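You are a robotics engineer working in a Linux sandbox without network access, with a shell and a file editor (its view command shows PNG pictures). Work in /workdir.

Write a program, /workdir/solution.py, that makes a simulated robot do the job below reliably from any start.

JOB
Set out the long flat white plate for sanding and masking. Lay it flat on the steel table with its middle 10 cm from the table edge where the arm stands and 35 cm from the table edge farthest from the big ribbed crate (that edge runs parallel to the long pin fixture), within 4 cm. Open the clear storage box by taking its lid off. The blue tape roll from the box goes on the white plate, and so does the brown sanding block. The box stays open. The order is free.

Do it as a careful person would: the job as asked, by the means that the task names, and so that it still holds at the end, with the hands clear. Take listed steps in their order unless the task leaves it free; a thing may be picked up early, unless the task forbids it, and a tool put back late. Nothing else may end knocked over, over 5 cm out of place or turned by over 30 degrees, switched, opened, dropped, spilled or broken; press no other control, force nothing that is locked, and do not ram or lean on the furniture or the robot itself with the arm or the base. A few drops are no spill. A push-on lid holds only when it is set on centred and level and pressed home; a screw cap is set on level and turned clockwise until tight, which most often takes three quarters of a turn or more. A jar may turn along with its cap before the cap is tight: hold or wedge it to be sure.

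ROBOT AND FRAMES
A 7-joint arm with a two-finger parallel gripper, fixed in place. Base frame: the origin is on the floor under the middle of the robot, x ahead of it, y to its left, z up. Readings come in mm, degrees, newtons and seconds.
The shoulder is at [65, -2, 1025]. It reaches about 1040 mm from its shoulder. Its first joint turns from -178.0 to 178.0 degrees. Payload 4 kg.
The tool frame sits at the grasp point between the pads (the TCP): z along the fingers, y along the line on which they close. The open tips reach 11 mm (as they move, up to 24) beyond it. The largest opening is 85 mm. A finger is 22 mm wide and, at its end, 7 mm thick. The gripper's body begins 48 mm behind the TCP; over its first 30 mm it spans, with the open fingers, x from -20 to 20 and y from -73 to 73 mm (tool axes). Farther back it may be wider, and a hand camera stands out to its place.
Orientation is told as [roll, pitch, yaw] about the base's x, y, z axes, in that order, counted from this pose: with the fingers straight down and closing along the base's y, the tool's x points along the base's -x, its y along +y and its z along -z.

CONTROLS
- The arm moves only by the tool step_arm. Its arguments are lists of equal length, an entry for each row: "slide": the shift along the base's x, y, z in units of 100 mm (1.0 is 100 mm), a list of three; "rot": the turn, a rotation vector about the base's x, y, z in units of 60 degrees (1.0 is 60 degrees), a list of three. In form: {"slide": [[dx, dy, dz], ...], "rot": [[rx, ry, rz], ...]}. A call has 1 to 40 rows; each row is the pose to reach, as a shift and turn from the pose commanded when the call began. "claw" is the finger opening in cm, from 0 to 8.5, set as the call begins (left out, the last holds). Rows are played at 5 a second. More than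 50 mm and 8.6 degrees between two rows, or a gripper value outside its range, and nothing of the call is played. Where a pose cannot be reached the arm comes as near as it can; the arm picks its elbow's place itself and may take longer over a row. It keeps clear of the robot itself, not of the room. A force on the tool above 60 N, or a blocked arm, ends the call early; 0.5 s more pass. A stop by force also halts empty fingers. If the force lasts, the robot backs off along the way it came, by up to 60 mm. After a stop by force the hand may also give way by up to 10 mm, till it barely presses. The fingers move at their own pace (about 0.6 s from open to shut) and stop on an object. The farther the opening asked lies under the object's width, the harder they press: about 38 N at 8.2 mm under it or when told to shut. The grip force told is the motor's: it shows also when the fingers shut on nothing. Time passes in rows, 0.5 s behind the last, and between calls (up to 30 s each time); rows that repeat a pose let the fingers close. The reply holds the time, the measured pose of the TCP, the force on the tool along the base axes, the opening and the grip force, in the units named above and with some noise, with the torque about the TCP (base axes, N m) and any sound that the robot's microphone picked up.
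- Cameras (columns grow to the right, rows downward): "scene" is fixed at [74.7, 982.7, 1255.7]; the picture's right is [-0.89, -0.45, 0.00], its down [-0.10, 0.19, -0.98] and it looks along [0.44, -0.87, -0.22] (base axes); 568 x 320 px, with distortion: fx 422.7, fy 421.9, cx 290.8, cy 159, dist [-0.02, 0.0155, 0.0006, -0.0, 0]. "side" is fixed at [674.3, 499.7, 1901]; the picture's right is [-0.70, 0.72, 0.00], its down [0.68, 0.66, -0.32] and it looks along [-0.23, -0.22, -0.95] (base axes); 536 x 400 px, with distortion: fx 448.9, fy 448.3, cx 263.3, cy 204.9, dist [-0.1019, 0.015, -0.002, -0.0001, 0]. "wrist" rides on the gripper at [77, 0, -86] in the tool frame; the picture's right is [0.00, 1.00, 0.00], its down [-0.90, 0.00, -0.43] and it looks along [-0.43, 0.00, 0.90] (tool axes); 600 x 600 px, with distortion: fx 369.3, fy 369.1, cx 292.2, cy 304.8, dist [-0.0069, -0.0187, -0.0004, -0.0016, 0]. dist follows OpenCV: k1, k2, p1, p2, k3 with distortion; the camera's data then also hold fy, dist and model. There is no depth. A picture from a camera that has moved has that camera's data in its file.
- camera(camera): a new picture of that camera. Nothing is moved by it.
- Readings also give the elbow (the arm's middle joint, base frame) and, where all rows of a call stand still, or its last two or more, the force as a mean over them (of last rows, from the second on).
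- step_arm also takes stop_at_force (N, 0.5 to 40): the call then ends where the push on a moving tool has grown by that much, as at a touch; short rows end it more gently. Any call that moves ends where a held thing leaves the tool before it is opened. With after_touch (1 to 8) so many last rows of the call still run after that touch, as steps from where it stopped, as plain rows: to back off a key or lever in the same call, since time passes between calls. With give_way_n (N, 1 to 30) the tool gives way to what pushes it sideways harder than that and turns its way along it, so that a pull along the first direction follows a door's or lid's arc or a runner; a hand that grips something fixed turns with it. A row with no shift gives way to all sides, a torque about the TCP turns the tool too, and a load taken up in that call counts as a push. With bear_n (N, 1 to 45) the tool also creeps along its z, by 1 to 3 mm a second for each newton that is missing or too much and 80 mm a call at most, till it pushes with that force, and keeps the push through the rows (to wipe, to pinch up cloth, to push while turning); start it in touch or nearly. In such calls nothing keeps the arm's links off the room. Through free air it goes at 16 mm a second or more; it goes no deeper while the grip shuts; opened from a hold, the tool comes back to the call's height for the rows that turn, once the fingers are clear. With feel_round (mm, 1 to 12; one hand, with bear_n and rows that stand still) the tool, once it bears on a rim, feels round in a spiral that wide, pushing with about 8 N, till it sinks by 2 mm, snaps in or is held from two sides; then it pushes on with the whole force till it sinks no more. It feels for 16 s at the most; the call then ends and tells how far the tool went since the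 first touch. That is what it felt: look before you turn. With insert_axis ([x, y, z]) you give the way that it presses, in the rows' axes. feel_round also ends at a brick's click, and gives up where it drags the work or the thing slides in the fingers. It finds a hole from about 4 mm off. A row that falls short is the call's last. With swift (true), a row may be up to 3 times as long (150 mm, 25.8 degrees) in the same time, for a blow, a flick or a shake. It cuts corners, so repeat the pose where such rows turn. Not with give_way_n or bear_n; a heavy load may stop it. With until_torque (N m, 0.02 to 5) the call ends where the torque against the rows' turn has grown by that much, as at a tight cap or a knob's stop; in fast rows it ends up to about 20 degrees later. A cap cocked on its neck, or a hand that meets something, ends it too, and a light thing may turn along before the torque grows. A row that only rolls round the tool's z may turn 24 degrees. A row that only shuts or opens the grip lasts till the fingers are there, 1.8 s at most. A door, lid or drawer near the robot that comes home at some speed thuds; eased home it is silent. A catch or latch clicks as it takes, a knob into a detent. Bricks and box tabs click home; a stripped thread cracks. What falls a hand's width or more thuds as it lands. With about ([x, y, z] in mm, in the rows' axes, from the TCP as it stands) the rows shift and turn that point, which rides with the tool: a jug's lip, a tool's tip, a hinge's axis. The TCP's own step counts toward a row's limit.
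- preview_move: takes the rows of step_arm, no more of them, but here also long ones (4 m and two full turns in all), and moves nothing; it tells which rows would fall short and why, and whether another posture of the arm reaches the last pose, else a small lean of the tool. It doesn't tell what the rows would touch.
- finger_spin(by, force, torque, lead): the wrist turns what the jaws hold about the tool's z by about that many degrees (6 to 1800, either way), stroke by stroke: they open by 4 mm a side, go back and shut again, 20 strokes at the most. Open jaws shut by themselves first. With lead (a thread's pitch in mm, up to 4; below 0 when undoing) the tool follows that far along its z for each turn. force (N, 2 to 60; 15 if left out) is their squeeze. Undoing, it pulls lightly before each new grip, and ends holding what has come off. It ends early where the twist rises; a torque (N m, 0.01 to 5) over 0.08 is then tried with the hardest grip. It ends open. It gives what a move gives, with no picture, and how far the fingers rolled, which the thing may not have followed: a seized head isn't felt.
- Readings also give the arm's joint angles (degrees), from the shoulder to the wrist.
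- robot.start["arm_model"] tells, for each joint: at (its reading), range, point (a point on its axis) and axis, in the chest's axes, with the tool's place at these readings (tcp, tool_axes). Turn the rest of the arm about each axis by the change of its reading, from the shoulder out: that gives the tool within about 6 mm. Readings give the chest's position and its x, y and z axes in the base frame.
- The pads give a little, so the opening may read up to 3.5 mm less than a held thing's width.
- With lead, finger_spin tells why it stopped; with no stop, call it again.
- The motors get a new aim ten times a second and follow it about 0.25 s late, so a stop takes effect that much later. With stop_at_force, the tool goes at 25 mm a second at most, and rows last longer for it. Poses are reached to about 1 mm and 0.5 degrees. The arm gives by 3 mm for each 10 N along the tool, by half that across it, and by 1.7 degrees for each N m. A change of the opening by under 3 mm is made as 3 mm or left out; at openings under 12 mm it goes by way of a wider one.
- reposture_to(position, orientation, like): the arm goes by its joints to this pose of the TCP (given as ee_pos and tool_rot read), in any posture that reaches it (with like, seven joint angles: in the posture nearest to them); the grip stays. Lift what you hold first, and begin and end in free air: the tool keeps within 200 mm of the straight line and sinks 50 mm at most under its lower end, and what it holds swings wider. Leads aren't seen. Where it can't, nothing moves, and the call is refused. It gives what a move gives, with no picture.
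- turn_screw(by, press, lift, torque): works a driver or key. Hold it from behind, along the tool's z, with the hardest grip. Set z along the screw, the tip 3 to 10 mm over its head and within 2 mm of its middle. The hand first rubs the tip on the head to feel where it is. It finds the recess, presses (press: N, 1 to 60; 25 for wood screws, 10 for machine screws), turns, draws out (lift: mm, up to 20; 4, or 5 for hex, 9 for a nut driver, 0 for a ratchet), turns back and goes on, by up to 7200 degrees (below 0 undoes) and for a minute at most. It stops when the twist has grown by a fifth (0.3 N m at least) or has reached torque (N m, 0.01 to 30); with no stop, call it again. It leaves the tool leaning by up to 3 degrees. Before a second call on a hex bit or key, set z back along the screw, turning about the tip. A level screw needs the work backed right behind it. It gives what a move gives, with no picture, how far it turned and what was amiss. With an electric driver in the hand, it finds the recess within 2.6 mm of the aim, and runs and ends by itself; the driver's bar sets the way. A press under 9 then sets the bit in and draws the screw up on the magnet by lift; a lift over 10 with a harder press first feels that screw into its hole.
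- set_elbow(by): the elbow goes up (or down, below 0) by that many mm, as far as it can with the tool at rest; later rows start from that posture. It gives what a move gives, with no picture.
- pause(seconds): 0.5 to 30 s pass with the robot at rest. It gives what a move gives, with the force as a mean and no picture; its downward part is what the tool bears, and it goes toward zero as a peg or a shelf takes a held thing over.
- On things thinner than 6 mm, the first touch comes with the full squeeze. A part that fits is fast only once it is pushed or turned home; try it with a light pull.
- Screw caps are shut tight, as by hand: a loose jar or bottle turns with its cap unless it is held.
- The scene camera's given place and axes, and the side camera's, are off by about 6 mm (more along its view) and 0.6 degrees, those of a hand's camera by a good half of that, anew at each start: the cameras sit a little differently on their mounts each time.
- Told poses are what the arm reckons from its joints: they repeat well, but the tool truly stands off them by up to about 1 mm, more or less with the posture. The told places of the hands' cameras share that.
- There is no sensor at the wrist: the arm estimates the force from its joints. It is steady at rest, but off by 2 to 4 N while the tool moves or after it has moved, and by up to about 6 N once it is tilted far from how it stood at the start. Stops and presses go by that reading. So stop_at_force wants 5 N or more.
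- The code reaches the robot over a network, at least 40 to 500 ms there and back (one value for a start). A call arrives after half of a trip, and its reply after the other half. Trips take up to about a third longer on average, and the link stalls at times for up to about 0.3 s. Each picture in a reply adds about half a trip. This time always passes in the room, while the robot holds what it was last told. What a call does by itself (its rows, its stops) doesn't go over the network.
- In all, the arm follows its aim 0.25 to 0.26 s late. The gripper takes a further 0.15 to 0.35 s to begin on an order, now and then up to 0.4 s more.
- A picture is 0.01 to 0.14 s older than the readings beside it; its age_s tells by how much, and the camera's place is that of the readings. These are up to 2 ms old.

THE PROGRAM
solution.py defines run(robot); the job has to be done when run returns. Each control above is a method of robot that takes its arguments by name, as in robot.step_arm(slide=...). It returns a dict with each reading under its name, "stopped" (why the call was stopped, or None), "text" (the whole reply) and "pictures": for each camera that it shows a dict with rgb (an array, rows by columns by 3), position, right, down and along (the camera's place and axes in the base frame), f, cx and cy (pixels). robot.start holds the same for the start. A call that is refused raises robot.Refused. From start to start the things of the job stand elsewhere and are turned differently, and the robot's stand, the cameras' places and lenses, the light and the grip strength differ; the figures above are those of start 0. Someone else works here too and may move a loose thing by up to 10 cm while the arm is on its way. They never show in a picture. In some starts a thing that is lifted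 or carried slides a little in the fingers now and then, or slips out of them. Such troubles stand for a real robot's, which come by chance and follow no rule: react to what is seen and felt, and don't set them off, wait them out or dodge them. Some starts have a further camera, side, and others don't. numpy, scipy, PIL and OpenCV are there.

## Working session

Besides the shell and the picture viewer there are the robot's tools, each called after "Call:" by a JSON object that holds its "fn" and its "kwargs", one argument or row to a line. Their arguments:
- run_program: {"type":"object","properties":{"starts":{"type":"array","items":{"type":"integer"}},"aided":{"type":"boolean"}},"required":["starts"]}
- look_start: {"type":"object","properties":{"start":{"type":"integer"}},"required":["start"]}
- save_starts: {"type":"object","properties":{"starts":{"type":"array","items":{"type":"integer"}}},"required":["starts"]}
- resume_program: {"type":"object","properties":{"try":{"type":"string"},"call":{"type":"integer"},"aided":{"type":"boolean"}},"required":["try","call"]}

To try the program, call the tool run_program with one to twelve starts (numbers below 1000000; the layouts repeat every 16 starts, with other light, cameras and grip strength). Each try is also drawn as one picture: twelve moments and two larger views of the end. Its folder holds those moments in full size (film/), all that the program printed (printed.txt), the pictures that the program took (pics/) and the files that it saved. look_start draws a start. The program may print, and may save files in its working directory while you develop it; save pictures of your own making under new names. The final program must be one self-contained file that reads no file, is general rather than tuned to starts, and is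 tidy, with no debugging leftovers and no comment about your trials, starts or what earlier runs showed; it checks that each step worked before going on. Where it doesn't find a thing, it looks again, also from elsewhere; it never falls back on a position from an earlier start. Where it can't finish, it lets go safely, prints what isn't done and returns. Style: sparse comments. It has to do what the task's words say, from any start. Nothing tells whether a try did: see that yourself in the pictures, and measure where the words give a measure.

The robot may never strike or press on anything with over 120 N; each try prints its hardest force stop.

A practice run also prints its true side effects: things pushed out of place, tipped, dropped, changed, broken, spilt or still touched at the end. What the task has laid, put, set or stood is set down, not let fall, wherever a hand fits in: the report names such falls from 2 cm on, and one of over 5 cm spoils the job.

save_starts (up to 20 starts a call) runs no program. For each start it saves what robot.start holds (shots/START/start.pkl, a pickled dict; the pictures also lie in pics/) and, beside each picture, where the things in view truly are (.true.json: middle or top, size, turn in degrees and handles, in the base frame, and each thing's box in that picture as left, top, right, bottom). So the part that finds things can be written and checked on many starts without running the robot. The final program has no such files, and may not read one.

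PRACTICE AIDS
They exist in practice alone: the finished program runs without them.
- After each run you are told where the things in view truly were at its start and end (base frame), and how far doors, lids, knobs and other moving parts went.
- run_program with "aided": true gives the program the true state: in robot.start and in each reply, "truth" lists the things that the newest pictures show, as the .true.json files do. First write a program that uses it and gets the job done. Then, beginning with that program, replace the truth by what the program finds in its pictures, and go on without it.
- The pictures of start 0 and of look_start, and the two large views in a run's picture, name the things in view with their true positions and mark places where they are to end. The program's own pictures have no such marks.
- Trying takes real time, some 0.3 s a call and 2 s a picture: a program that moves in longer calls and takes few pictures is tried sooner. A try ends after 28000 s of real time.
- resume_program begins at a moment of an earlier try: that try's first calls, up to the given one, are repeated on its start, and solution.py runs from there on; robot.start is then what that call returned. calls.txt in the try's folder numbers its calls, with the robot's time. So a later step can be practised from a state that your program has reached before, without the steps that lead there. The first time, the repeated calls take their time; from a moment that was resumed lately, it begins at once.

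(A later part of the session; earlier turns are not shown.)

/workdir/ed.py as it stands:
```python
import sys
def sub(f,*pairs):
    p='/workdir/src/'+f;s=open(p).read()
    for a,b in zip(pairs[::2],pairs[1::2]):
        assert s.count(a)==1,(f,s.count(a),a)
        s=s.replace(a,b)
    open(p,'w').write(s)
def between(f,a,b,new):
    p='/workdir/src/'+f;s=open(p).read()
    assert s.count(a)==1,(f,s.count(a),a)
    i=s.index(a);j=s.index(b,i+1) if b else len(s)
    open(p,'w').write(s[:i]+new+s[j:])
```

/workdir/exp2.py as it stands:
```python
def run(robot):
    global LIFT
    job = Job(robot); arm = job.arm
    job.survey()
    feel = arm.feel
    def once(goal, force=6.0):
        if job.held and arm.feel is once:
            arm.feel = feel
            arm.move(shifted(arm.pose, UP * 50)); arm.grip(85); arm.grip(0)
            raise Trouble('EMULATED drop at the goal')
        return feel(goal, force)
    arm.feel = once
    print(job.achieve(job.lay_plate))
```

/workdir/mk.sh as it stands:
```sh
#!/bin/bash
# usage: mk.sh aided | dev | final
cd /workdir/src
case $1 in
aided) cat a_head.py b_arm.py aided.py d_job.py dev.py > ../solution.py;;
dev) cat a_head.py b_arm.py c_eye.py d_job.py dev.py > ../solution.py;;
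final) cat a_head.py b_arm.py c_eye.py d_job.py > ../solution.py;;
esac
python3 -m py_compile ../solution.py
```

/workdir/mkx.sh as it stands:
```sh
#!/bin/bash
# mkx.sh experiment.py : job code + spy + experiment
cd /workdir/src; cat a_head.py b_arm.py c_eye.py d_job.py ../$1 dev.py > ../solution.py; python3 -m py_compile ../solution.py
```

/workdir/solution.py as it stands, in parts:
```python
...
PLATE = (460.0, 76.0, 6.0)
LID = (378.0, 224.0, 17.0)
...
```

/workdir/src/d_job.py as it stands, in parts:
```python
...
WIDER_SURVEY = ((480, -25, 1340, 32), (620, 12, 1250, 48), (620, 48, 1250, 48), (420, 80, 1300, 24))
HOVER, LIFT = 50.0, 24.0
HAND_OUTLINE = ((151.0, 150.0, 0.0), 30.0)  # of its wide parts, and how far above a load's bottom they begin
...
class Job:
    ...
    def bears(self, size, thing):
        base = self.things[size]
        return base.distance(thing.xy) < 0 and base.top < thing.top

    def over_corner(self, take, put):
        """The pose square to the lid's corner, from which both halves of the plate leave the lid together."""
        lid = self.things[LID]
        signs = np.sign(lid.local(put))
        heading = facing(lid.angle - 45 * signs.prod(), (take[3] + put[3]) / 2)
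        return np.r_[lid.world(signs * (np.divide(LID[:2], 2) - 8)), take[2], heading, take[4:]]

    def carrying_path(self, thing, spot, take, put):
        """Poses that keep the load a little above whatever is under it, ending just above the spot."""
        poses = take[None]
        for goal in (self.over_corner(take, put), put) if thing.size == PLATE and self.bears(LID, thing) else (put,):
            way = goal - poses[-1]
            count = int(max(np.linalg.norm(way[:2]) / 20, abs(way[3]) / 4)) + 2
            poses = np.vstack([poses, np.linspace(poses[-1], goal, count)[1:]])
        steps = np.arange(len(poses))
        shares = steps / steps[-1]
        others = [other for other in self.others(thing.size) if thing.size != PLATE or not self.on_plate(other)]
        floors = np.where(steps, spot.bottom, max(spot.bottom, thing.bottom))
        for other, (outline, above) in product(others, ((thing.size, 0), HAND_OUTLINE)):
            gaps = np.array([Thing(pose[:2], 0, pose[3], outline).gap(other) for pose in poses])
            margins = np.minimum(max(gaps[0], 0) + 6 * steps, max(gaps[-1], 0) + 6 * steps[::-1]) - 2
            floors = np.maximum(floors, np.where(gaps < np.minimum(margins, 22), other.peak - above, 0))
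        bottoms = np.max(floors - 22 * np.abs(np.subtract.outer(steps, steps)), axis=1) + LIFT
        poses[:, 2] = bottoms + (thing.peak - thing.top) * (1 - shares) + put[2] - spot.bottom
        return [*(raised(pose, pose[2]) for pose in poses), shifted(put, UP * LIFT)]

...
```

```bash
cd /workdir && for s in 4 8; do echo == $s; awk '$1>=32 || /TRUE flat/' runs/055_start$s/trace.txt | grep -vE "pause|camera|FIND|TRUE [^f]" | cut -c1-140 | tail -n 32; done
```

```text
== 4
      TRUE flat white plate (620.0, 55.0, 1038.0) 180.0 0
      TRUE flat white plate (620.0, 54.0, 1052.0) -180.0 0
      TRUE flat white plate (620.0, 54.0, 1058.0) -180.0 0
      TRUE flat white plate (343.0, 556.0, 924.0) -90.0 0
32 transfer:1007 step_ 2 t 72.0 [343.8, 556.3, 985.0] [0, 0, -90] F [-1.2, 0.9, -4.7] w 75.9 q [64, 47, 3, 45, -2, 87, 28]  
      TRUE flat white plate (343.0, 556.0, 974.0) -90.0 0
33 transfer:1007 step_ 3 t 73.4 [343.1, 556.0, 985.5] [0, 0, -90] F [-1.2, 1.6, 0.3] w 85.1 q [64, 47, 3, 45, -2, 87, 28]  
      TRUE flat white plate (344.0, 556.0, 903.0) -90.0 0
34 transfer:1007 step_ 3 t 75.4 [343.1, 556.0, 985.3] [0, 0, -90] F [-1.3, 1.6, 0.7] w 0.0 q [64, 47, 3, 45, -2, 87, 28]  
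35 release:1190 step_ 3 t 76.5 [343.1, 556.0, 985.3] [0, 0, -90] F [-1.1, 1.5, 0.4] w 0.0 q [64, 47, 3, 45, -2, 87, 28]  
36 <lambda>:1200 step_ 7 t 78.5 [343.1, 556.2, 1030.1] [0, 0, -90] F [-1.8, 0.3, -0.3] w 0.0 q [64, 48, 2, 37, -2, 96, 28]  
37 stand_off:1179 step_ 9 t 80.9 [270.2, 413.0, 1210.9] [0, 0, -90] F [-0.6, 0.6, -0.1] w 0.0 q [63, 24, 1, 46, 0, 110, 27]  
38 stand_off:1180 step_ 3 t 82.9 [270.4, 412.9, 1210.3] [0, 0, -90] F [-0.6, -0.1, 0.8] w 85.1 q [63, 24, 1, 46, 0, 110, 27]  
39 stand_off:1181 repos 0 t 85.0 [277.7, 427.6, 1300.5] [0, 24, -117] F [-1.4, 0.4, 0.2] w 85.1 q [66, 10, 4, 53, -1, 93, 1]  
40 seek:804 step_ 3 t 86.3 [319.4, 508.9, 1262.7] [0, 18, -117] F [-0.6, -0.3, 1.5] w 85.1 q [65, 30, 7, 28, -5, 104, 2]  
43 close_in:967 step_ 11 t 92.2 [336.2, 541.9, 1099.4] [0, 0, -90] F [-1.3, 0.2, 0.9] w 85.1 q [64, 48, 3, 23, -2, 109, 28]  
44 close_in:967 step_ 15 t 98.4 [344.2, 560.4, 961.0] [0, 0, -90] F [-1.4, -0.5, 1.5] w 85.1 q [64, 48, 2, 48, -1, 84, 28]  
47 transfer:987 step_ 4 t 101.9 [343.6, 556.0, 928.8] [0, 0, -90] F [-1.3, 0.4, 0.6] w 85.1 q [64, 49, 4, 53, -3, 79, 29]  
48 transfer:988 step_ 7 t 104.0 [344.0, 556.6, 910.9] [0, 0, -90] F [-1.3, -0.1, 2.2] w 85.1 q [64, 50, 4, 54, -3, 76, 28] TOUCH 
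49 transfer:994 step_ 1 t 104.8 [343.9, 556.5, 914.3] [0, 0, -90] F [-1.2, 1.2, 0.6] w 85.1 q [64, 49, 4, 54, -3, 77, 28]  
52 transfer:1000 step_ 3 t 108.0 [343.2, 556.7, 914.6] [0, 0, -90] F [-3.7, 0.1, 2.5] w 75.9 q [64, 49, 4, 54, -3, 77, 28]  
53 transfer:1003 step_ 2 t 109.1 [344.2, 556.6, 929.2] [0, 0, -90] F [-0.2, -0.1, -5.9] w 75.9 q [64, 49, 4, 52, -3, 79, 28]  
      TRUE flat white plate (344.0, 556.0, 917.0) -90.0 0
54 transfer:1005 step_ 1 t 109.9 [344.0, 556.4, 934.5] [0, 0, -90] F [-1.3, 0.4, -5.9] w 75.9 q [64, 49, 4, 52, -3, 80, 28]  
      TRUE flat white plate (344.0, 556.0, 923.0) -90.0 0
55 transfer:1006 step_ 1 t 110.7 [343.2, 555.8, 935.9] [0, 0, -90] F [-0.1, 0.6, -6.3] w 75.9 q [64, 48, 4, 52, -3, 80, 28]  
56 transfer:1007 step_ 10 t 112.8 [343.7, 555.4, 914.7] [0, 0, -90] F [-1.3, 1.2, -2.3] w 75.9 q [64, 49, 3, 55, -2, 76, 29] TOUCH 
      TRUE flat white plate (343.0, 555.0, 903.0) -90.0 0
57 transfer:1009 step_ 3 t 114.4 [344.0, 555.8, 914.3] [0, 0, -90] F [-1.3, 0.5, 2.1] w 85.1 q [64, 49, 3, 55, -2, 76, 29]  
58 transfer:1013 step_ 6 t 116.2 [343.7, 555.7, 960.2] [0, 0, -90] F [-1.5, 0.2, 0.2] w 85.1 q [64, 48, 3, 49, -2, 83, 28]  
59 seek:804 step_ 6 t 118.0 [334.4, 537.6, 1099.2] [0, 0, -90] F [-0.9, 0.4, -0.1] w 85.1 q [63, 46, 2, 27, -2, 107, 28]  
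60 seek:804 step_ 11 t 120.8 [319.5, 508.5, 1130.7] [0, 18, -117] F [-1.4, 0.2, 0.4] w 85.1 q [66, 22, 6, 66, -3, 74, 2]  
== 8
      TRUE flat white plate (669.0, 61.0, 1052.0) 180.0 0
      TRUE flat white plate (670.0, 60.0, 1058.0) 180.0 0
      TRUE flat white plate (390.0, 554.0, 923.0) -90.0 0
32 transfer:1007 step_ 2 t 72.5 [389.3, 551.2, 985.7] [0, 4, -90] F [-0.7, -1.4, -7.4] w 76.0 q [58, 47, -1, 46, -1, 84, 31]  
      TRUE flat white plate (390.0, 554.0, 973.0) -90.0 0
33 transfer:1007 step_ 3 t 74.0 [389.2, 551.3, 986.7] [0, 4, -90] F [-0.3, -1.6, 0.3] w 85.0 q [58, 47, -1, 45, -1, 84, 31]  
      TRUE flat white plate (390.0, 554.0, 903.0) -90.0 0
34 transfer:1007 step_ 3 t 75.8 [389.2, 551.3, 986.5] [0, 4, -90] F [-0.3, -1.6, 0.2] w 0.0 q [58, 47, -1, 45, -1, 84, 31]  
35 release:1190 step_ 3 t 77.0 [389.2, 551.3, 986.5] [0, 4, -90] F [-0.3, -1.6, 0.3] w 0.0 q [58, 47, -1, 45, -1, 84, 31]  
36 <lambda>:1200 step_ 7 t 79.0 [389.2, 548.5, 1031.1] [0, 4, -90] F [-0.6, -2.7, -0.6] w 0.0 q [58, 47, -1, 38, -1, 92, 31]  
37 stand_off:1179 step_ 8 t 81.1 [322.6, 436.2, 1209.9] [0, 4, -90] F [-0.6, -1.2, -0.8] w 0.0 q [56, 29, -3, 38, -1, 110, 31]  
38 stand_off:1180 step_ 3 t 83.1 [321.9, 436.6, 1209.9] [0, 4, -90] F [0.6, -1.0, -0.3] w 85.0 q [56, 29, -3, 38, -1, 110, 30]  
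39 stand_off:1181 repos 0 t 85.3 [306.7, 411.9, 1300.5] [0, 24, -121] F [-1.2, -1.0, -0.6] w 85.0 q [62, 10, 4, 52, -1, 93, 1]  
40 seek:804 step_ 3 t 86.6 [354.2, 492.1, 1259.9] [0, 22, -121] F [-1.5, -0.6, -0.8] w 85.0 q [62, 24, 8, 39, -4, 94, 2]  
43 close_in:967 step_ 12 t 92.8 [367.7, 520.1, 1100.1] [0, 0, -90] F [-1.0, -1.4, 1.0] w 85.0 q [60, 47, 2, 26, -2, 108, 31]  
44 close_in:967 step_ 15 t 99.2 [389.2, 554.6, 958.6] [0, 0, -91] F [-1.4, -1.5, 0.8] w 85.0 q [60, 52, 2, 40, -1, 88, 31]  
47 transfer:987 step_ 3 t 102.6 [387.7, 552.4, 930.0] [0, 0, -90] F [0.0, -0.9, 0.5] w 85.0 q [60, 52, 1, 47, -1, 81, 31]  
48 transfer:988 step_ 7 t 104.7 [389.0, 553.7, 911.6] [0, 0, -90] F [-1.3, -2.8, 0.9] w 85.0 q [60, 53, 1, 48, -1, 79, 31] TOUCH 
49 transfer:994 step_ 1 t 105.5 [388.8, 553.5, 915.0] [0, 0, -90] F [-1.3, -1.6, -0.6] w 85.0 q [60, 52, 1, 48, -1, 79, 31]  
52 transfer:1000 step_ 3 t 109.2 [388.7, 553.7, 915.5] [0, 0, -90] F [-4.2, -1.8, 2.0] w 76.0 q [60, 53, 1, 48, -1, 80, 31]  
53 transfer:1003 step_ 2 t 110.3 [389.6, 553.9, 929.9] [0, 0, -90] F [-0.8, -1.4, -6.1] w 76.0 q [60, 52, 1, 46, -1, 82, 31]  
      TRUE flat white plate (390.0, 554.0, 918.0) -90.0 0
54 transfer:1005 step_ 1 t 111.1 [389.4, 553.9, 934.8] [0, 0, -90] F [-0.6, -0.8, -5.9] w 76.0 q [60, 52, 1, 45, -1, 83, 31]  
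      TRUE flat white plate (390.0, 554.0, 922.0) -90.0 0
55 transfer:1006 step_ 1 t 111.9 [390.5, 551.0, 935.2] [0, 0, -90] F [-1.0, -1.5, -4.9] w 76.0 q [59, 52, 1, 45, -1, 83, 32]  
      TRUE flat white plate (391.0, 551.0, 923.0) -90.0 1
56 transfer:1007 step_ 10 t 114.0 [389.7, 551.6, 915.5] [0, 0, -90] F [-1.7, -1.9, -4.1] w 76.0 q [59, 52, 1, 48, 0, 80, 31] TOUCH 
      TRUE flat white plate (390.0, 551.0, 903.0) -90.0 0
57 transfer:1009 step_ 3 t 115.6 [389.6, 551.7, 915.5] [0, 0, -90] F [-0.8, -1.5, -0.5] w 85.0 q [59, 52, 1, 48, 0, 80, 31]  
58 transfer:1013 step_ 6 t 117.3 [389.4, 551.2, 961.0] [0, 0, -90] F [0.2, -2.8, 0.4] w 85.0 q [59, 51, 0, 42, 0, 87, 31]  
59 seek:804 step_ 6 t 119.1 [368.7, 517.0, 1099.8] [0, 0, -90] F [-1.6, -0.6, -0.2] w 85.0 q [59, 46, 0, 28, 0, 107, 31]  
60 seek:804 step_ 11 t 121.9 [363.0, 506.3, 1130.4] [0, 18, -121] F [-1.9, -0.8, 0.4] w 85.0 q [61, 25, 4, 61, -2, 76, 2]  
```

```bash
cd /workdir && sed -i 's/^HOVER, LIFT = 50.0, 24.0/HOVER, LIFT = 50.0, 30.0/' src/d_job.py && ./mkx.sh exp2.py
```

```text
(no output)
```

Call:
{"fn": "run_program", "kwargs": {
  "starts": [4,8,14,11,5,10],
  "aided": true
}}

```text
start 4: the program ran to its end; ended at 149 s after 83 calls; force stops 0; side effects: none; picture: runs/056_start4/film.png
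truly, at the start (base frame, mm): flat white plate middle [620.0, 55.0, 1038.0], turned 180.0 degrees; bare table strip top [370.0, 295.0, 900.0], turned 180.0 degrees; clear storage box middle [642.0, 60.0, 963.0], turned -174.0 degrees; tape roll middle [651.0, 168.0, 990.0], turned 180.0 degrees; sanding block middle [360.0, 75.0, 933.0], turned 180.0 degrees; steel parts dish middle [360.0, 75.0, 921.0], turned 180.0 degrees
truly, at the end (base frame, mm): flat white plate middle [343.0, 555.0, 903.0], turned -90.0 degrees; bare table strip top [370.0, 295.0, 900.0], turned 180.0 degrees; clear storage box middle [642.0, 60.0, 963.0], turned -174.0 degrees; tape roll middle [651.0, 168.0, 990.0], turned 180.0 degrees; sanding block middle [360.0, 75.0, 933.0], turned 180.0 degrees
Interrupted: stopped in row 7: the held thing left the tool; the commanded pose is now the measured one
Interrupted: EMULATED drop at the goal
3

start 8: the program ran to its end; ended at 121 s after 62 calls; force stops 0; side effects: none; picture: runs/056_start8/film.png
truly, at the start (base frame, mm): flat white plate middle [670.0, 61.0, 1038.0], turned 180.0 degrees; bare table strip top [420.0, 295.0, 900.0], turned 180.0 degrees; clear storage box middle [692.0, 66.0, 963.0], turned -174.0 degrees; tape roll middle [701.0, 174.0, 990.0], turned 180.0 degrees; sanding block middle [410.0, 81.0, 933.0], turned 180.0 degrees; steel parts dish middle [410.0, 81.0, 921.0], turned 180.0 degrees
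truly, at the end (base frame, mm): flat white plate middle [391.0, 551.0, 903.0], turned -90.0 degrees; bare table strip top [420.0, 295.0, 900.0], turned 180.0 degrees; clear storage box middle [692.0, 66.0, 963.0], turned -174.0 degrees; tape roll middle [701.0, 174.0, 990.0], turned 180.0 degrees; sanding block middle [410.0, 81.0, 933.0], turned 180.0 degrees
Interrupted: EMULATED drop at the goal
2

start 14: the program ran to its end; ended at 136 s after 62 calls; force stops 0; side effects: white plate was dropped, not set down; flat white plate was let fall 7 cm into its place; picture: runs/056_start14/film.png
truly, at the start (base frame, mm): flat white plate middle [620.0, 47.0, 1038.0], turned 180.0 degrees; bare table strip top [370.0, 245.0, 900.0], turned 180.0 degrees; clear storage box middle [642.0, 52.0, 963.0], turned -174.0 degrees; tape roll middle [651.0, 160.0, 990.0], turned 180.0 degrees; sanding block middle [360.0, 67.0, 933.0], turned 180.0 degrees; steel parts dish middle [360.0, 67.0, 921.0], turned 180.0 degrees; storage box lid middle [642.0, 52.0, 1026.0], turned -174.0 degrees; sealed pack of bushes middle [642.0, 52.0, 947.0], turned -174.0 degrees; label roll middle [676.0, -29.0, 960.0], turned -174.0 degrees; sealed pack of bushes middle [631.0, 159.0, 941.0], turned -174.0 degrees
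truly, at the end (base frame, mm): flat white plate middle [343.0, 497.0, 903.0], turned -91.0 degrees; bare table strip top [370.0, 245.0, 900.0], turned 180.0 degrees; clear storage box middle [642.0, 52.0, 963.0], turned -174.0 degrees; tape roll middle [651.0, 160.0, 990.0], turned 180.0 degrees; sanding block middle [360.0, 67.0, 933.0], turned 180.0 degrees; steel parts dish middle [360.0, 67.0, 921.0], turned 180.0 degrees
Interrupted: EMULATED drop at the goal
2

start 11: the program ran to its end; ended at 168 s after 83 calls; force stops 0; side effects: none; picture: runs/056_start11/film.png
truly, at the start (base frame, mm): flat white plate middle [671.0, 80.0, 1038.0], turned 180.0 degrees; bare table strip top [370.0, 245.0, 900.0], turned 180.0 degrees; clear storage box middle [693.0, 85.0, 963.0], turned -174.0 degrees; tape roll middle [702.0, 193.0, 990.0], turned 180.0 degrees; sanding block middle [411.0, 100.0, 933.0], turned 180.0 degrees; steel parts dish middle [411.0, 100.0, 921.0], turned 180.0 degrees; storage box lid middle [693.0, 85.0, 1026.0], turned -174.0 degrees
truly, at the end (base frame, mm): flat white plate middle [342.0, 500.0, 903.0], turned -90.0 degrees; bare table strip top [370.0, 245.0, 900.0], turned 180.0 degrees; clear storage box middle [693.0, 85.0, 963.0], turned -174.0 degrees; tape roll middle [702.0, 193.0, 990.0], turned 180.0 degrees; sanding block middle [411.0, 100.0, 933.0], turned 180.0 degrees; steel parts dish middle [411.0, 100.0, 921.0], turned 180.0 degrees
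Interrupted: stopped in row 7: the held thing left the tool; the commanded pose is now the measured one
Interrupted: EMULATED drop at the goal
3

start 5: the program ran to its end; ended at 143 s after 62 calls; force stops 0; side effects: none; picture: runs/056_start5/film.png
truly, at the start (base frame, mm): flat white plate middle [638.0, 130.0, 1038.0], turned 180.0 degrees; bare table strip top [420.0, 295.0, 900.0], turned 180.0 degrees; clear storage box middle [660.0, 135.0, 963.0], turned -174.0 degrees; tape roll middle [669.0, 243.0, 990.0], turned 180.0 degrees; sanding block middle [378.0, 150.0, 933.0], turned 180.0 degrees; steel parts dish middle [378.0, 150.0, 921.0], turned 180.0 degrees; storage box lid middle [660.0, 135.0, 1026.0], turned -174.0 degrees; sealed pack of bushes middle [660.0, 135.0, 947.0], turned -174.0 degrees; label roll middle [694.0, 54.0, 960.0], turned -174.0 degrees; sealed pack of bushes middle [649.0, 242.0, 941.0], turned -174.0 degrees
truly, at the end (base frame, mm): flat white plate middle [394.0, 552.0, 903.0], turned -90.0 degrees; bare table strip top [420.0, 295.0, 900.0], turned 180.0 degrees; clear storage box middle [660.0, 135.0, 963.0], turned -174.0 degrees; tape roll middle [669.0, 243.0, 990.0], turned 180.0 degrees; sanding block middle [378.0, 150.0, 933.0], turned 180.0 degrees; steel parts dish middle [378.0, 150.0, 921.0], turned 180.0 degrees; sealed pack of bushes middle [649.0, 242.0, 941.0], turned -174.0 degrees
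Interrupted: EMULATED drop at the goal
2

start 10: the program ran to its end; ended at 137 s after 62 calls; force stops 0; side effects: white plate was dropped, not set down; flat white plate was let fall 7 cm into its place; picture: runs/056_start10/film.png
truly, at the start (base frame, mm): flat white plate middle [738.0, 130.0, 1038.0], turned 180.0 degrees; bare table strip top [420.0, 295.0, 900.0], turned 180.0 degrees; clear storage box middle [760.0, 135.0, 963.0], turned -174.0 degrees; tape roll middle [769.0, 243.0, 990.0], turned 180.0 degrees; sanding block middle [478.0, 150.0, 933.0], turned 180.0 degrees; steel parts dish middle [478.0, 150.0, 921.0], turned 180.0 degrees; storage box lid middle [760.0, 135.0, 1026.0], turned -174.0 degrees
truly, at the end (base frame, mm): flat white plate middle [391.0, 549.0, 903.0], turned -90.0 degrees; bare table strip top [420.0, 295.0, 900.0], turned 180.0 degrees; clear storage box middle [760.0, 135.0, 963.0], turned -174.0 degrees; tape roll middle [769.0, 243.0, 990.0], turned 180.0 degrees; sanding block middle [478.0, 150.0, 933.0], turned 180.0 degrees; steel parts dish middle [478.0, 150.0, 921.0], turned 180.0 degrees
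Interrupted: EMULATED drop at the goal
2
```

```bash
cd /workdir && for d in 055_start4 056_start14 056_start10 055_start8 056_start4 056_start8 056_start11 056_start5; do echo == $d; grep -E "TRUE flat" runs/$d/trace.txt | tail -n 6 | cut -c29- | tr '\n' '|'; echo; grep -E "transfer:100[0-9]" runs/$d/trace.txt | tail -n 9 | awk '{printf "%s t%s w%s; ", $2,$6,$18}'; echo; done
```

```text
== 055_start4
(343.0, 556.0, 924.0) -90.0 0|(343.0, 556.0, 974.0) -90.0 0|(344.0, 556.0, 903.0) -90.0 0|(344.0, 556.0, 917.0) -90.0 0|(344.0, 556.0, 923.0) -90.0 0|(343.0, 555.0, 903.0) -90.0 0|
transfer:1007 t72.0 w75.9; transfer:1007 t73.4 w85.1; transfer:1007 t75.4 w0.0; transfer:1000 t108.0 w75.9; transfer:1003 t109.1 w75.9; transfer:1005 t109.9 w75.9; transfer:1006 t110.7 w75.9; transfer:1007 t112.8 w75.9; transfer:1009 t114.4 w85.1; 
== 056_start14
(342.0, 494.0, 980.0) -91.0 1|(343.0, 494.0, 903.0) -90.0 0|(343.0, 494.0, 918.0) -90.0 0|(343.0, 494.0, 929.0) -90.0 0|(344.0, 497.0, 930.0) -90.0 0|(343.0, 496.0, 903.0) -91.0 0|
transfer:1007 t82.1 w76.0; transfer:1007 t83.8 w85.3; transfer:1007 t85.7 w0.0; transfer:1000 t120.5 w76.0; transfer:1003 t121.7 w76.0; transfer:1005 t122.6 w76.0; transfer:1006 t123.5 w76.0; transfer:1007 t126.2 w76.0; transfer:1009 t127.9 w85.3; 
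== 056_start10
(390.0, 548.0, 980.0) -90.0 0|(391.0, 547.0, 903.0) -90.0 0|(391.0, 547.0, 917.0) -90.0 0|(391.0, 547.0, 930.0) -90.0 0|(391.0, 549.0, 930.0) -90.0 0|(391.0, 549.0, 903.0) -90.0 0|
transfer:1007 t80.2 w75.8; transfer:1007 t81.8 w85.1; transfer:1007 t83.9 w0.0; transfer:1000 t120.8 w75.8; transfer:1003 t121.9 w75.8; transfer:1005 t122.9 w75.8; transfer:1006 t123.8 w75.8; transfer:1007 t126.6 w75.8; transfer:1009 t128.4 w85.1; 
== 055_start8
(390.0, 554.0, 973.0) -90.0 0|(390.0, 554.0, 903.0) -90.0 0|(390.0, 554.0, 918.0) -90.0 0|(390.0, 554.0, 922.0) -90.0 0|(391.0, 551.0, 923.0) -90.0 1|(390.0, 551.0, 903.0) -90.0 0|
transfer:1007 t72.5 w76.0; transfer:1007 t74.0 w85.0; transfer:1007 t75.8 w0.0; transfer:1000 t109.2 w76.0; transfer:1003 t110.3 w76.0; transfer:1005 t111.1 w76.0; transfer:1006 t111.9 w76.0; transfer:1007 t114.0 w76.0; transfer:1009 t115.6 w85.0; 
== 056_start4
(343.0, 556.0, 976.0) -90.0 0|(343.0, 556.0, 903.0) -90.0 0|(342.0, 556.0, 917.0) -90.0 0|(342.0, 556.0, 929.0) -90.0 0|(343.0, 555.0, 931.0) -90.0 0|(343.0, 555.0, 903.0) -90.0 0|
transfer:1007 t98.7 w75.9; transfer:1007 t100.3 w85.1; transfer:1007 t102.2 w0.0; transfer:1000 t134.7 w75.9; transfer:1003 t135.8 w75.9; transfer:1005 t136.6 w75.9; transfer:1006 t137.5 w75.9; transfer:1007 t140.0 w75.9; transfer:1009 t141.6 w85.1; 
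== 056_start8
(390.0, 551.0, 979.0) -90.0 0|(390.0, 551.0, 903.0) -90.0 0|(390.0, 550.0, 917.0) -90.0 0|(390.0, 550.0, 929.0) -90.0 0|(390.0, 552.0, 929.0) -90.0 0|(391.0, 551.0, 903.0) -90.0 0|
transfer:1007 t70.8 w76.0; transfer:1007 t72.3 w85.0; transfer:1007 t74.3 w0.0; transfer:1000 t107.1 w76.0; transfer:1003 t108.2 w76.0; transfer:1005 t109.0 w76.0; transfer:1006 t109.7 w76.0; transfer:1007 t112.1 w76.0; transfer:1009 t113.5 w85.0; 
== 056_start11
(342.0, 499.0, 981.0) -90.0 0|(342.0, 499.0, 903.0) -90.0 0|(344.0, 499.0, 903.0) -90.0 0|(342.0, 499.0, 917.0) -90.0 0|(343.0, 499.0, 931.0) -90.0 0|(342.0, 500.0, 903.0) -90.0 0|
transfer:1007 t113.3 w76.0; transfer:1007 t115.1 w85.2; transfer:1007 t117.0 w0.0; transfer:1000 t152.7 w76.0; transfer:1003 t153.8 w76.0; transfer:1005 t154.8 w76.0; transfer:1006 t155.7 w76.0; transfer:1007 t158.5 w76.0; transfer:1009 t160.0 w85.2; 
== 056_start5
(395.0, 552.0, 931.0) -90.0 0|(394.0, 552.0, 980.0) -90.0 0|(394.0, 552.0, 903.0) -90.0 0|(395.0, 552.0, 917.0) -90.0 0|(395.0, 552.0, 930.0) -90.0 0|(394.0, 552.0, 903.0) -90.0 0|
transfer:1007 t84.1 w76.0; transfer:1007 t86.7 w85.1; transfer:1007 t89.3 w0.0; transfer:1000 t125.9 w76.0; transfer:1003 t127.1 w76.0; transfer:1005 t128.1 w76.0; transfer:1006 t129.1 w76.0; transfer:1007 t131.9 w76.0; transfer:1009 t133.7 w85.1; 
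```

```bash
cd /workdir && sed -i 's/^HOVER, LIFT = 50.0, 30.0/HOVER, LIFT = 50.0, 24.0/' src/d_job.py && python3 - <<'E'
from ed import *
sub('d_job.py',
"""        poses = take[None]
        for goal in (self.over_corner(take, put), put) if thing.size == PLATE and self.bears(LID, thing) else (put,):
""",
"""        goals = [self.over_corner(take, put), put] if thing.size == PLATE and self.bears(LID, thing) else [put]
        poses = take[None]
        for goal in goals:
""")
E
./mk.sh final && cp solution.py final_v3.py && awk 'length>120' solution.py; wc -l solution.py; python3 -m pyflakes solution.py 2>&1 | head; diff final_v2.py solution.py
```

```text
1239 solution.py
python3.13: No module named pyflakes
937a938,944
>     def over_corner(self, take, put):
>         """The pose square to the lid's corner, from which both halves of the plate leave the lid together."""
>         lid = self.things[LID]
>         signs = np.sign(lid.local(put))
>         heading = facing(lid.angle - 45 * signs.prod(), (take[3] + put[3]) / 2)
>         return np.r_[lid.world(signs * (np.divide(LID[:2], 2) - 8)), take[2], heading, take[4:]]
> 
940c947,953
<         steps = np.arange(int(max(np.linalg.norm(put[:2] - take[:2]) / 20, abs(put[3] - take[3]) / 4)) + 2)
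---
>         goals = [self.over_corner(take, put), put] if thing.size == PLATE and self.bears(LID, thing) else [put]
>         poses = take[None]
>         for goal in goals:
>             way = goal - poses[-1]
>             count = int(max(np.linalg.norm(way[:2]) / 20, abs(way[3]) / 4)) + 2
>             poses = np.vstack([poses, np.linspace(poses[-1], goal, count)[1:]])
>         steps = np.arange(len(poses))
942d954
<         poses = take + np.outer(shares, put - take)
1057,1058c1069,1070
<         high = down[2] + BOX[2] + 32
<         free = at_height(shifted(arm.pose, np.r_[direction(heading) * 4, 0]), max(arm.pose[2] + 27, high - 15))
---
>         high = down[2] + BOX[2] + 35
>         free = at_height(shifted(arm.pose, np.r_[direction(heading) * 4, 0]), max(arm.pose[2] + 39, high - 15))
1082c1094
<     def pushing_poses(self, thing, shift):
---
>     def pushing_poses(self, thing, shift, along):
1084c1096
<         way = shift / np.linalg.norm(shift)
---
>         way, aim = shift / np.linalg.norm(shift), thing.world([along, 0])
1086c1098
<         contact, start = thing.xy - way * reach, thing.xy - way * (reach + 28)
---
>         contact, start = aim - way * reach, aim - way * (reach + 28)
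1100c1112,1113
<         poses = next(filter(None, (self.pushing_poses(thing, shift) for shift in shifts)), None)
---
>         places = (0, 80, -80, 130, -130) if thing.size == PLATE else (0,)
>         poses = next(filter(None, (self.pushing_poses(thing, *push) for push in product(shifts, places))), None)
1117,1119c1130,1134
<         shifts = np.array([direction(thing.angle + turn) * length
<                            for length in range(20, 240, 20) for turn in range(0, 360, 15)])
<         now, halfway, room = (self.table_room(replace(thing, xy=thing.xy + shifts * share), self.others(thing.size))
---
>         part, turns = thing, range(0, 360, 15)
>         if thing.size == PLATE:  # only its middle needs room
>             part, turns = replace(thing, size=(60, *PLATE[1:])), (90, -90)
>         shifts = np.array([direction(thing.angle + turn) * length for length in range(20, 240, 20) for turn in turns])
>         now, halfway, room = (self.table_room(replace(part, xy=thing.xy + shifts * share), self.others(thing.size))
```

Call:
{"fn": "run_program", "kwargs": {
  "starts": [410000,410001,410002,410007,410009,410010,410012,410013,410014,410015,410003,410004]
}}

```text
start 410000: the program ran to its end; ended at 249 s after 122 calls; force stops 0; side effects: none; picture: runs/057_start410000/film.png
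truly, at the start (base frame, mm): flat white plate middle [620.0, 206.0, 1038.0], turned 180.0 degrees; bare table strip top [370.0, 245.0, 900.0], turned 180.0 degrees; clear storage box middle [642.0, 211.0, 963.0], turned -174.0 degrees; tape roll middle [651.0, 319.0, 990.0], turned 180.0 degrees; sanding block middle [360.0, 226.0, 933.0], turned 180.0 degrees; steel parts dish middle [360.0, 226.0, 921.0], turned 180.0 degrees
truly, at the end (base frame, mm): flat white plate middle [342.0, 501.0, 903.0], turned -114.0 degrees; bare table strip top [370.0, 245.0, 900.0], turned 180.0 degrees; clear storage box middle [643.0, 211.0, 963.0], turned -174.0 degrees; tape roll middle [367.0, 554.0, 918.0], turned -175.0 degrees; sanding block middle [312.0, 433.0, 921.0], turned -114.0 degrees; steel parts dish middle [360.0, 225.0, 921.0], turned -180.0 degrees; sealed pack of bushes middle [631.0, 318.0, 941.0], turned -174.0 degrees; sealed pack of bushes middle [643.0, 211.0, 947.0], turned -174.0 degrees
Done.

start 410001: the program ran to its end; ended at 267 s after 122 calls; force stops 0; side effects: none; picture: runs/057_start410001/film.png
truly, at the start (base frame, mm): flat white plate middle [620.0, 232.0, 1038.0], turned 180.0 degrees; bare table strip top [370.0, 295.0, 900.0], turned 180.0 degrees; clear storage box middle [642.0, 237.0, 963.0], turned -174.0 degrees; tape roll middle [651.0, 345.0, 990.0], turned 180.0 degrees; sanding block middle [360.0, 252.0, 933.0], turned 180.0 degrees; steel parts dish middle [360.0, 252.0, 921.0], turned 180.0 degrees; storage box lid middle [642.0, 237.0, 1026.0], turned -174.0 degrees; label roll middle [676.0, 156.0, 960.0], turned -174.0 degrees; sealed pack of bushes middle [642.0,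 237.0, 947.0], turned -174.0 degrees; sealed pack of bushes middle [631.0, 344.0, 941.0], turned -174.0 degrees
truly, at the end (base frame, mm): flat white plate middle [345.0, 554.0, 903.0], turned -60.0 degrees; bare table strip top [370.0, 295.0, 900.0], turned 180.0 degrees; clear storage box middle [643.0, 237.0, 963.0], turned -174.0 degrees; tape roll middle [317.0, 604.0, 918.0], turned -169.0 degrees; sanding block middle [385.0, 489.0, 921.0], turned -60.0 degrees; steel parts dish middle [360.0, 252.0, 921.0], turned 180.0 degrees; sealed pack of bushes middle [631.0, 344.0, 941.0], turned -174.0 degrees; sealed pack of bushes middle [643.0, 237.0, 947.0], turned -174.0 degrees; storage box lid middle [620.0, 677.0, 908.0], turned -160.0 degrees
Done.

start 410002: the program ran to its end; ended at 446 s after 207 calls; force stops 0; side effects: none; picture: runs/057_start410002/film.png
truly, at the start (base frame, mm): flat white plate middle [620.0, 282.0, 1038.0], turned 180.0 degrees; bare table strip top [370.0, 295.0, 900.0], turned 180.0 degrees; clear storage box middle [642.0, 287.0, 963.0], turned -174.0 degrees; tape roll middle [651.0, 395.0, 990.0], turned 180.0 degrees; sanding block middle [360.0, 302.0, 933.0], turned 180.0 degrees; steel parts dish middle [360.0, 302.0, 921.0], turned 180.0 degrees; storage box lid middle [642.0, 287.0, 1026.0], turned -174.0 degrees; label roll middle [676.0, 206.0, 960.0], turned -174.0 degrees; sealed pack of bushes middle [642.0, 287.0, 947.0], turned -174.0 degrees
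truly, at the end (base frame, mm): flat white plate middle [342.0, 554.0, 903.0], turned -55.0 degrees; bare table strip top [370.0, 295.0, 900.0], turned 180.0 degrees; clear storage box middle [645.0, 287.0, 963.0], turned -174.0 degrees; tape roll middle [309.0, 601.0, 918.0], turned -177.0 degrees; sanding block middle [386.0, 494.0, 921.0], turned -55.0 degrees; steel parts dish middle [360.0, 302.0, 921.0], turned -180.0 degrees; sealed pack of bushes middle [633.0, 393.0, 941.0], turned -174.0 degrees; storage box lid middle [546.0, 701.0, 908.0], turned -160.0 degrees; sealed pack of bushes middle [645.0, 287.0, 947.0], turned -174.0 degrees; label roll middle [679.0, 206.0, 961.0], turned -174.0 degrees
Interrupted: stopped in row 18: the held thing left the tool; the commanded pose is now the measured one
Interrupted: the arm fell short of a pose
Interrupted: stopped in row 6: the held thing left the tool; the commanded pose is now the measured one
Interrupted: stopped in row 7: the held thing left the tool; the commanded pose is now the measured one
Done.

start 410007: the program ran to its end; ended at 280 s after 122 calls; force stops 0; side effects: none; picture: runs/057_start410007/film.png
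truly, at the start (base frame, mm): flat white plate middle [567.0, 180.0, 1038.0], turned 180.0 degrees; bare table strip top [370.0, 345.0, 900.0], turned 180.0 degrees; clear storage box middle [589.0, 185.0, 963.0], turned -174.0 degrees; tape roll middle [598.0, 293.0, 990.0], turned 180.0 degrees; sanding block middle [307.0, 200.0, 933.0], turned 180.0 degrees; steel parts dish middle [307.0, 200.0, 921.0], turned 180.0 degrees; storage box lid middle [589.0, 185.0, 1026.0], turned -174.0 degrees; sealed pack of bushes middle [578.0, 292.0, 941.0], turned -174.0 degrees; sealed pack of bushes middle [589.0, 185.0, 947.0], turned -174.0 degrees
truly, at the end (base frame, mm): flat white plate middle [342.0, 600.0, 903.0], turned -90.0 degrees; bare table strip top [370.0, 345.0, 900.0], turned 180.0 degrees; clear storage box middle [590.0, 185.0, 963.0], turned -174.0 degrees; tape roll middle [341.0, 658.0, 918.0], turned -169.0 degrees; sanding block middle [340.0, 525.0, 921.0], turned -90.0 degrees; steel parts dish middle [307.0, 200.0, 921.0], turned -180.0 degrees; sealed pack of bushes middle [578.0, 292.0, 941.0], turned -174.0 degrees; storage box lid middle [628.0, 633.0, 908.0], turned -169.0 degrees; sealed pack of bushes middle [590.0, 185.0, 947.0], turned -174.0 degrees
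Done.

start 410009: the program ran to its end; ended at 288 s after 122 calls; force stops 0; side effects: none; picture: runs/057_start410009/film.png
truly, at the start (base frame, mm): flat white plate middle [620.0, 255.0, 1038.0], turned -180.0 degrees; bare table strip top [370.0, 345.0, 900.0], turned 180.0 degrees; clear storage box middle [642.0, 260.0, 963.0], turned -174.0 degrees; tape roll middle [651.0, 369.0, 990.0], turned -180.0 degrees; sanding block middle [360.0, 275.0, 933.0], turned -180.0 degrees; steel parts dish middle [360.0, 275.0, 921.0], turned -180.0 degrees; storage box lid middle [642.0, 260.0, 1026.0], turned -174.0 degrees; label roll middle [676.0, 179.0, 960.0], turned -174.0 degrees; sealed pack of bushes middle [642.0, 260.0, 947.0], turned -174.0 degrees
truly, at the end (base frame, mm): flat white plate middle [342.0, 602.0, 903.0], turned -90.0 degrees; bare table strip top [370.0, 345.0, 900.0], turned 180.0 degrees; clear storage box middle [643.0, 260.0, 963.0], turned -174.0 degrees; tape roll middle [343.0, 659.0, 918.0], turned -169.0 degrees; sanding block middle [343.0, 527.0, 921.0], turned -90.0 degrees; steel parts dish middle [360.0, 275.0, 921.0], turned 180.0 degrees; sealed pack of bushes middle [631.0, 367.0, 941.0], turned -174.0 degrees; storage box lid middle [587.0, 695.0, 908.0], turned -160.0 degrees; sealed pack of bushes middle [643.0, 261.0, 947.0], turned -174.0 degrees
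Done.

start 410010: the program ran to its end; ended at 249 s after 122 calls; force stops 0; side effects: none; picture: runs/057_start410010/film.png
truly, at the start (base frame, mm): flat white plate middle [738.0, 130.0, 1038.0], turned 180.0 degrees; bare table strip top [420.0, 295.0, 900.0], turned 180.0 degrees; clear storage box middle [760.0, 135.0, 963.0], turned -174.0 degrees; tape roll middle [769.0, 243.0, 990.0], turned 180.0 degrees; sanding block middle [478.0, 150.0, 933.0], turned 180.0 degrees; steel parts dish middle [478.0, 150.0, 921.0], turned 180.0 degrees
truly, at the end (base frame, mm): flat white plate middle [392.0, 550.0, 903.0], turned -90.0 degrees; bare table strip top [420.0, 295.0, 900.0], turned 180.0 degrees; clear storage box middle [763.0, 134.0, 963.0], turned -173.0 degrees; tape roll middle [394.0, 608.0, 918.0], turned -177.0 degrees; sanding block middle [394.0, 473.0, 921.0], turned -90.0 degrees; steel parts dish middle [478.0, 150.0, 921.0], turned 180.0 degrees; storage box lid middle [670.0, 565.0, 908.0], turned -168.0 degrees
Done.

start 410012: the program ran to its end; ended at 313 s after 149 calls; force stops 0; side effects: none; picture: runs/057_start410012/film.png
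truly, at the start (base frame, mm): flat white plate middle [620.0, 215.0, 1038.0], turned 180.0 degrees; bare table strip top [370.0, 345.0, 900.0], turned 180.0 degrees; clear storage box middle [642.0, 220.0, 963.0], turned -174.0 degrees; tape roll middle [651.0, 328.0, 990.0], turned 180.0 degrees; sanding block middle [360.0, 235.0, 933.0], turned 180.0 degrees; steel parts dish middle [360.0, 235.0, 921.0], turned 180.0 degrees; storage box lid middle [642.0, 220.0, 1026.0], turned -174.0 degrees; label roll middle [676.0, 139.0, 960.0], turned -174.0 degrees; sealed pack of bushes middle [642.0, 220.0, 947.0], turned -174.0 degrees; sealed pack of bushes middle [631.0, 327.0, 941.0], turned -174.0 degrees
truly, at the end (base frame, mm): flat white plate middle [341.0, 594.0, 903.0], turned -91.0 degrees; bare table strip top [370.0, 345.0, 900.0], turned 180.0 degrees; clear storage box middle [642.0, 220.0, 963.0], turned -174.0 degrees; tape roll middle [343.0, 650.0, 918.0], turned -174.0 degrees; sanding block middle [341.0, 517.0, 921.0], turned -90.0 degrees; steel parts dish middle [360.0, 234.0, 921.0], turned -180.0 degrees; sealed pack of bushes middle [631.0, 327.0, 941.0], turned -174.0 degrees; storage box lid middle [601.0, 667.0, 908.0], turned -160.0 degrees; sealed pack of bushes middle [642.0, 220.0, 947.0], turned -174.0 degrees
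Interrupted: stopped in row 21: the held thing left the tool; the commanded pose is now the measured one
Done.

start 410013: the program ran to its end; ended at 243 s after 122 calls; force stops 0; side effects: none; picture: runs/057_start410013/film.png
truly, at the start (base frame, mm): flat white plate middle [620.0, 189.0, 1038.0], turned 180.0 degrees; bare table strip top [370.0, 295.0, 900.0], turned 180.0 degrees; clear storage box middle [642.0, 194.0, 963.0], turned -174.0 degrees; tape roll middle [651.0, 302.0, 990.0], turned 180.0 degrees; sanding block middle [360.0, 209.0, 933.0], turned 180.0 degrees; steel parts dish middle [360.0, 209.0, 921.0], turned 180.0 degrees; storage box lid middle [642.0, 194.0, 1026.0], turned -174.0 degrees; sealed pack of bushes middle [631.0, 301.0, 941.0], turned -174.0 degrees
truly, at the end (base frame, mm): flat white plate middle [341.0, 550.0, 903.0], turned -91.0 degrees; bare table strip top [370.0, 295.0, 900.0], turned 180.0 degrees; clear storage box middle [644.0, 194.0, 963.0], turned -174.0 degrees; tape roll middle [341.0, 607.0, 918.0], turned -171.0 degrees; sanding block middle [340.0, 474.0, 921.0], turned -91.0 degrees; steel parts dish middle [360.0, 209.0, 921.0], turned -180.0 degrees; sealed pack of bushes middle [632.0, 301.0, 941.0], turned -174.0 degrees; storage box lid middle [627.0, 631.0, 908.0], turned -170.0 degrees; sealed pack of bushes middle [644.0, 194.0, 947.0], turned -174.0 degrees
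Done.

start 410014: the program ran to its end; ended at 242 s after 122 calls; force stops 0; side effects: none; picture: runs/057_start410014/film.png
truly, at the start (base frame, mm): flat white plate middle [620.0, 47.0, 1038.0], turned 180.0 degrees; bare table strip top [370.0, 245.0, 900.0], turned 180.0 degrees; clear storage box middle [642.0, 52.0, 963.0], turned -174.0 degrees; tape roll middle [651.0, 160.0, 990.0], turned 180.0 degrees; sanding block middle [360.0, 67.0, 933.0], turned 180.0 degrees; steel parts dish middle [360.0, 67.0, 921.0], turned 180.0 degrees; storage box lid middle [642.0, 52.0, 1026.0], turned -174.0 degrees; sealed pack of bushes middle [642.0, 52.0, 947.0], turned -174.0 degrees; label roll middle [676.0, -29.0, 960.0], turned -174.0 degrees; sealed pack of bushes middle [631.0, 159.0, 941.0], turned -174.0 degrees
truly, at the end (base frame, mm): flat white plate middle [341.0, 495.0, 903.0], turned -90.0 degrees; bare table strip top [370.0, 245.0, 900.0], turned 180.0 degrees; clear storage box middle [643.0, 52.0, 963.0], turned -174.0 degrees; tape roll middle [341.0, 552.0, 918.0], turned -173.0 degrees; sanding block middle [341.0, 419.0, 921.0], turned -90.0 degrees; steel parts dish middle [360.0, 67.0, 921.0], turned 180.0 degrees; storage box lid middle [657.0, 497.0, 908.0], turned 180.0 degrees; sealed pack of bushes middle [631.0, 159.0, 941.0], turned -174.0 degrees
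Done.

start 410015: the program ran to its end; ended at 299 s after 124 calls; force stops 0; side effects: none; picture: runs/057_start410015/film.png
truly, at the start (base frame, mm): flat white plate middle [620.0, 194.0, 1038.0], turned 180.0 degrees; bare table strip top [370.0, 245.0, 900.0], turned 180.0 degrees; clear storage box middle [642.0, 199.0, 963.0], turned -174.0 degrees; tape roll middle [651.0, 307.0, 990.0], turned 180.0 degrees; sanding block middle [360.0, 214.0, 933.0], turned 180.0 degrees; steel parts dish middle [360.0, 214.0, 921.0], turned 180.0 degrees
truly, at the end (base frame, mm): flat white plate middle [340.0, 501.0, 903.0], turned -115.0 degrees; bare table strip top [370.0, 245.0, 900.0], turned 180.0 degrees; clear storage box middle [643.0, 199.0, 963.0], turned -174.0 degrees; tape roll middle [365.0, 552.0, 918.0], turned -175.0 degrees; sanding block middle [307.0, 432.0, 921.0], turned -115.0 degrees; steel parts dish middle [360.0, 213.0, 921.0], turned -180.0 degrees; sealed pack of bushes middle [632.0, 306.0, 941.0], turned -174.0 degrees; sealed pack of bushes middle [643.0, 199.0, 947.0], turned -174.0 degrees
Done.

start 410003: the program ran to its end; ended at 236 s after 122 calls; force stops 0; side effects: none; picture: runs/057_start410003/film.png
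truly, at the start (base frame, mm): flat white plate middle [664.0, 180.0, 1038.0], turned 180.0 degrees; bare table strip top [370.0, 345.0, 900.0], turned 180.0 degrees; clear storage box middle [686.0, 185.0, 963.0], turned -174.0 degrees; tape roll middle [695.0, 293.0, 990.0], turned 180.0 degrees; sanding block middle [404.0, 200.0, 933.0], turned 180.0 degrees; steel parts dish middle [404.0, 200.0, 921.0], turned 180.0 degrees; storage box lid middle [686.0, 185.0, 1026.0], turned -174.0 degrees
truly, at the end (base frame, mm): flat white plate middle [343.0, 599.0, 903.0], turned -90.0 degrees; bare table strip top [370.0, 345.0, 900.0], turned 180.0 degrees; clear storage box middle [687.0, 185.0, 963.0], turned -174.0 degrees; tape roll middle [342.0, 655.0, 918.0], turned -171.0 degrees; sanding block middle [343.0, 524.0, 921.0], turned -91.0 degrees; steel parts dish middle [404.0, 200.0, 921.0], turned 180.0 degrees; storage box lid middle [594.0, 611.0, 908.0], turned -170.0 degrees; sealed pack of bushes middle [675.0, 292.0, 941.0], turned -174.0 degrees
Done.

start 410004: the program ran to its end; ended at 324 s after 169 calls; force stops 0; side effects: none; picture: runs/057_start410004/film.png
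truly, at the start (base frame, mm): flat white plate middle [620.0, 55.0, 1038.0], turned 180.0 degrees; bare table strip top [370.0, 295.0, 900.0], turned 180.0 degrees; clear storage box middle [642.0, 60.0, 963.0], turned -174.0 degrees; tape roll middle [651.0, 168.0, 990.0], turned 180.0 degrees; sanding block middle [360.0, 75.0, 933.0], turned 180.0 degrees; storage box lid middle [642.0, 60.0, 1026.0], turned -174.0 degrees; steel parts dish middle [360.0, 75.0, 921.0], turned 180.0 degrees; sealed pack of bushes middle [642.0, 60.0, 947.0], turned -174.0 degrees; label roll middle [676.0, -21.0, 960.0], turned -174.0 degrees; sealed pack of bushes middle [631.0, 167.0, 941.0], turned -174.0 degrees
truly, at the end (base frame, mm): flat white plate middle [343.0, 554.0, 903.0], turned -90.0 degrees; bare table strip top [370.0, 295.0, 900.0], turned 180.0 degrees; clear storage box middle [643.0, 60.0, 963.0], turned -174.0 degrees; tape roll middle [344.0, 613.0, 918.0], turned 173.0 degrees; sanding block middle [344.0, 481.0, 921.0], turned -90.0 degrees; storage box lid middle [670.0, 505.0, 908.0], turned -180.0 degrees; steel parts dish middle [363.0, 75.0, 921.0], turned -175.0 degrees; sealed pack of bushes middle [631.0, 167.0, 941.0], turned -174.0 degrees
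Interrupted: stopped in row 11: the held thing left the tool; the commanded pose is now the measured one
Interrupted: stopped in row 11: the held thing left the tool; the commanded pose is now the measured one
Done.
```

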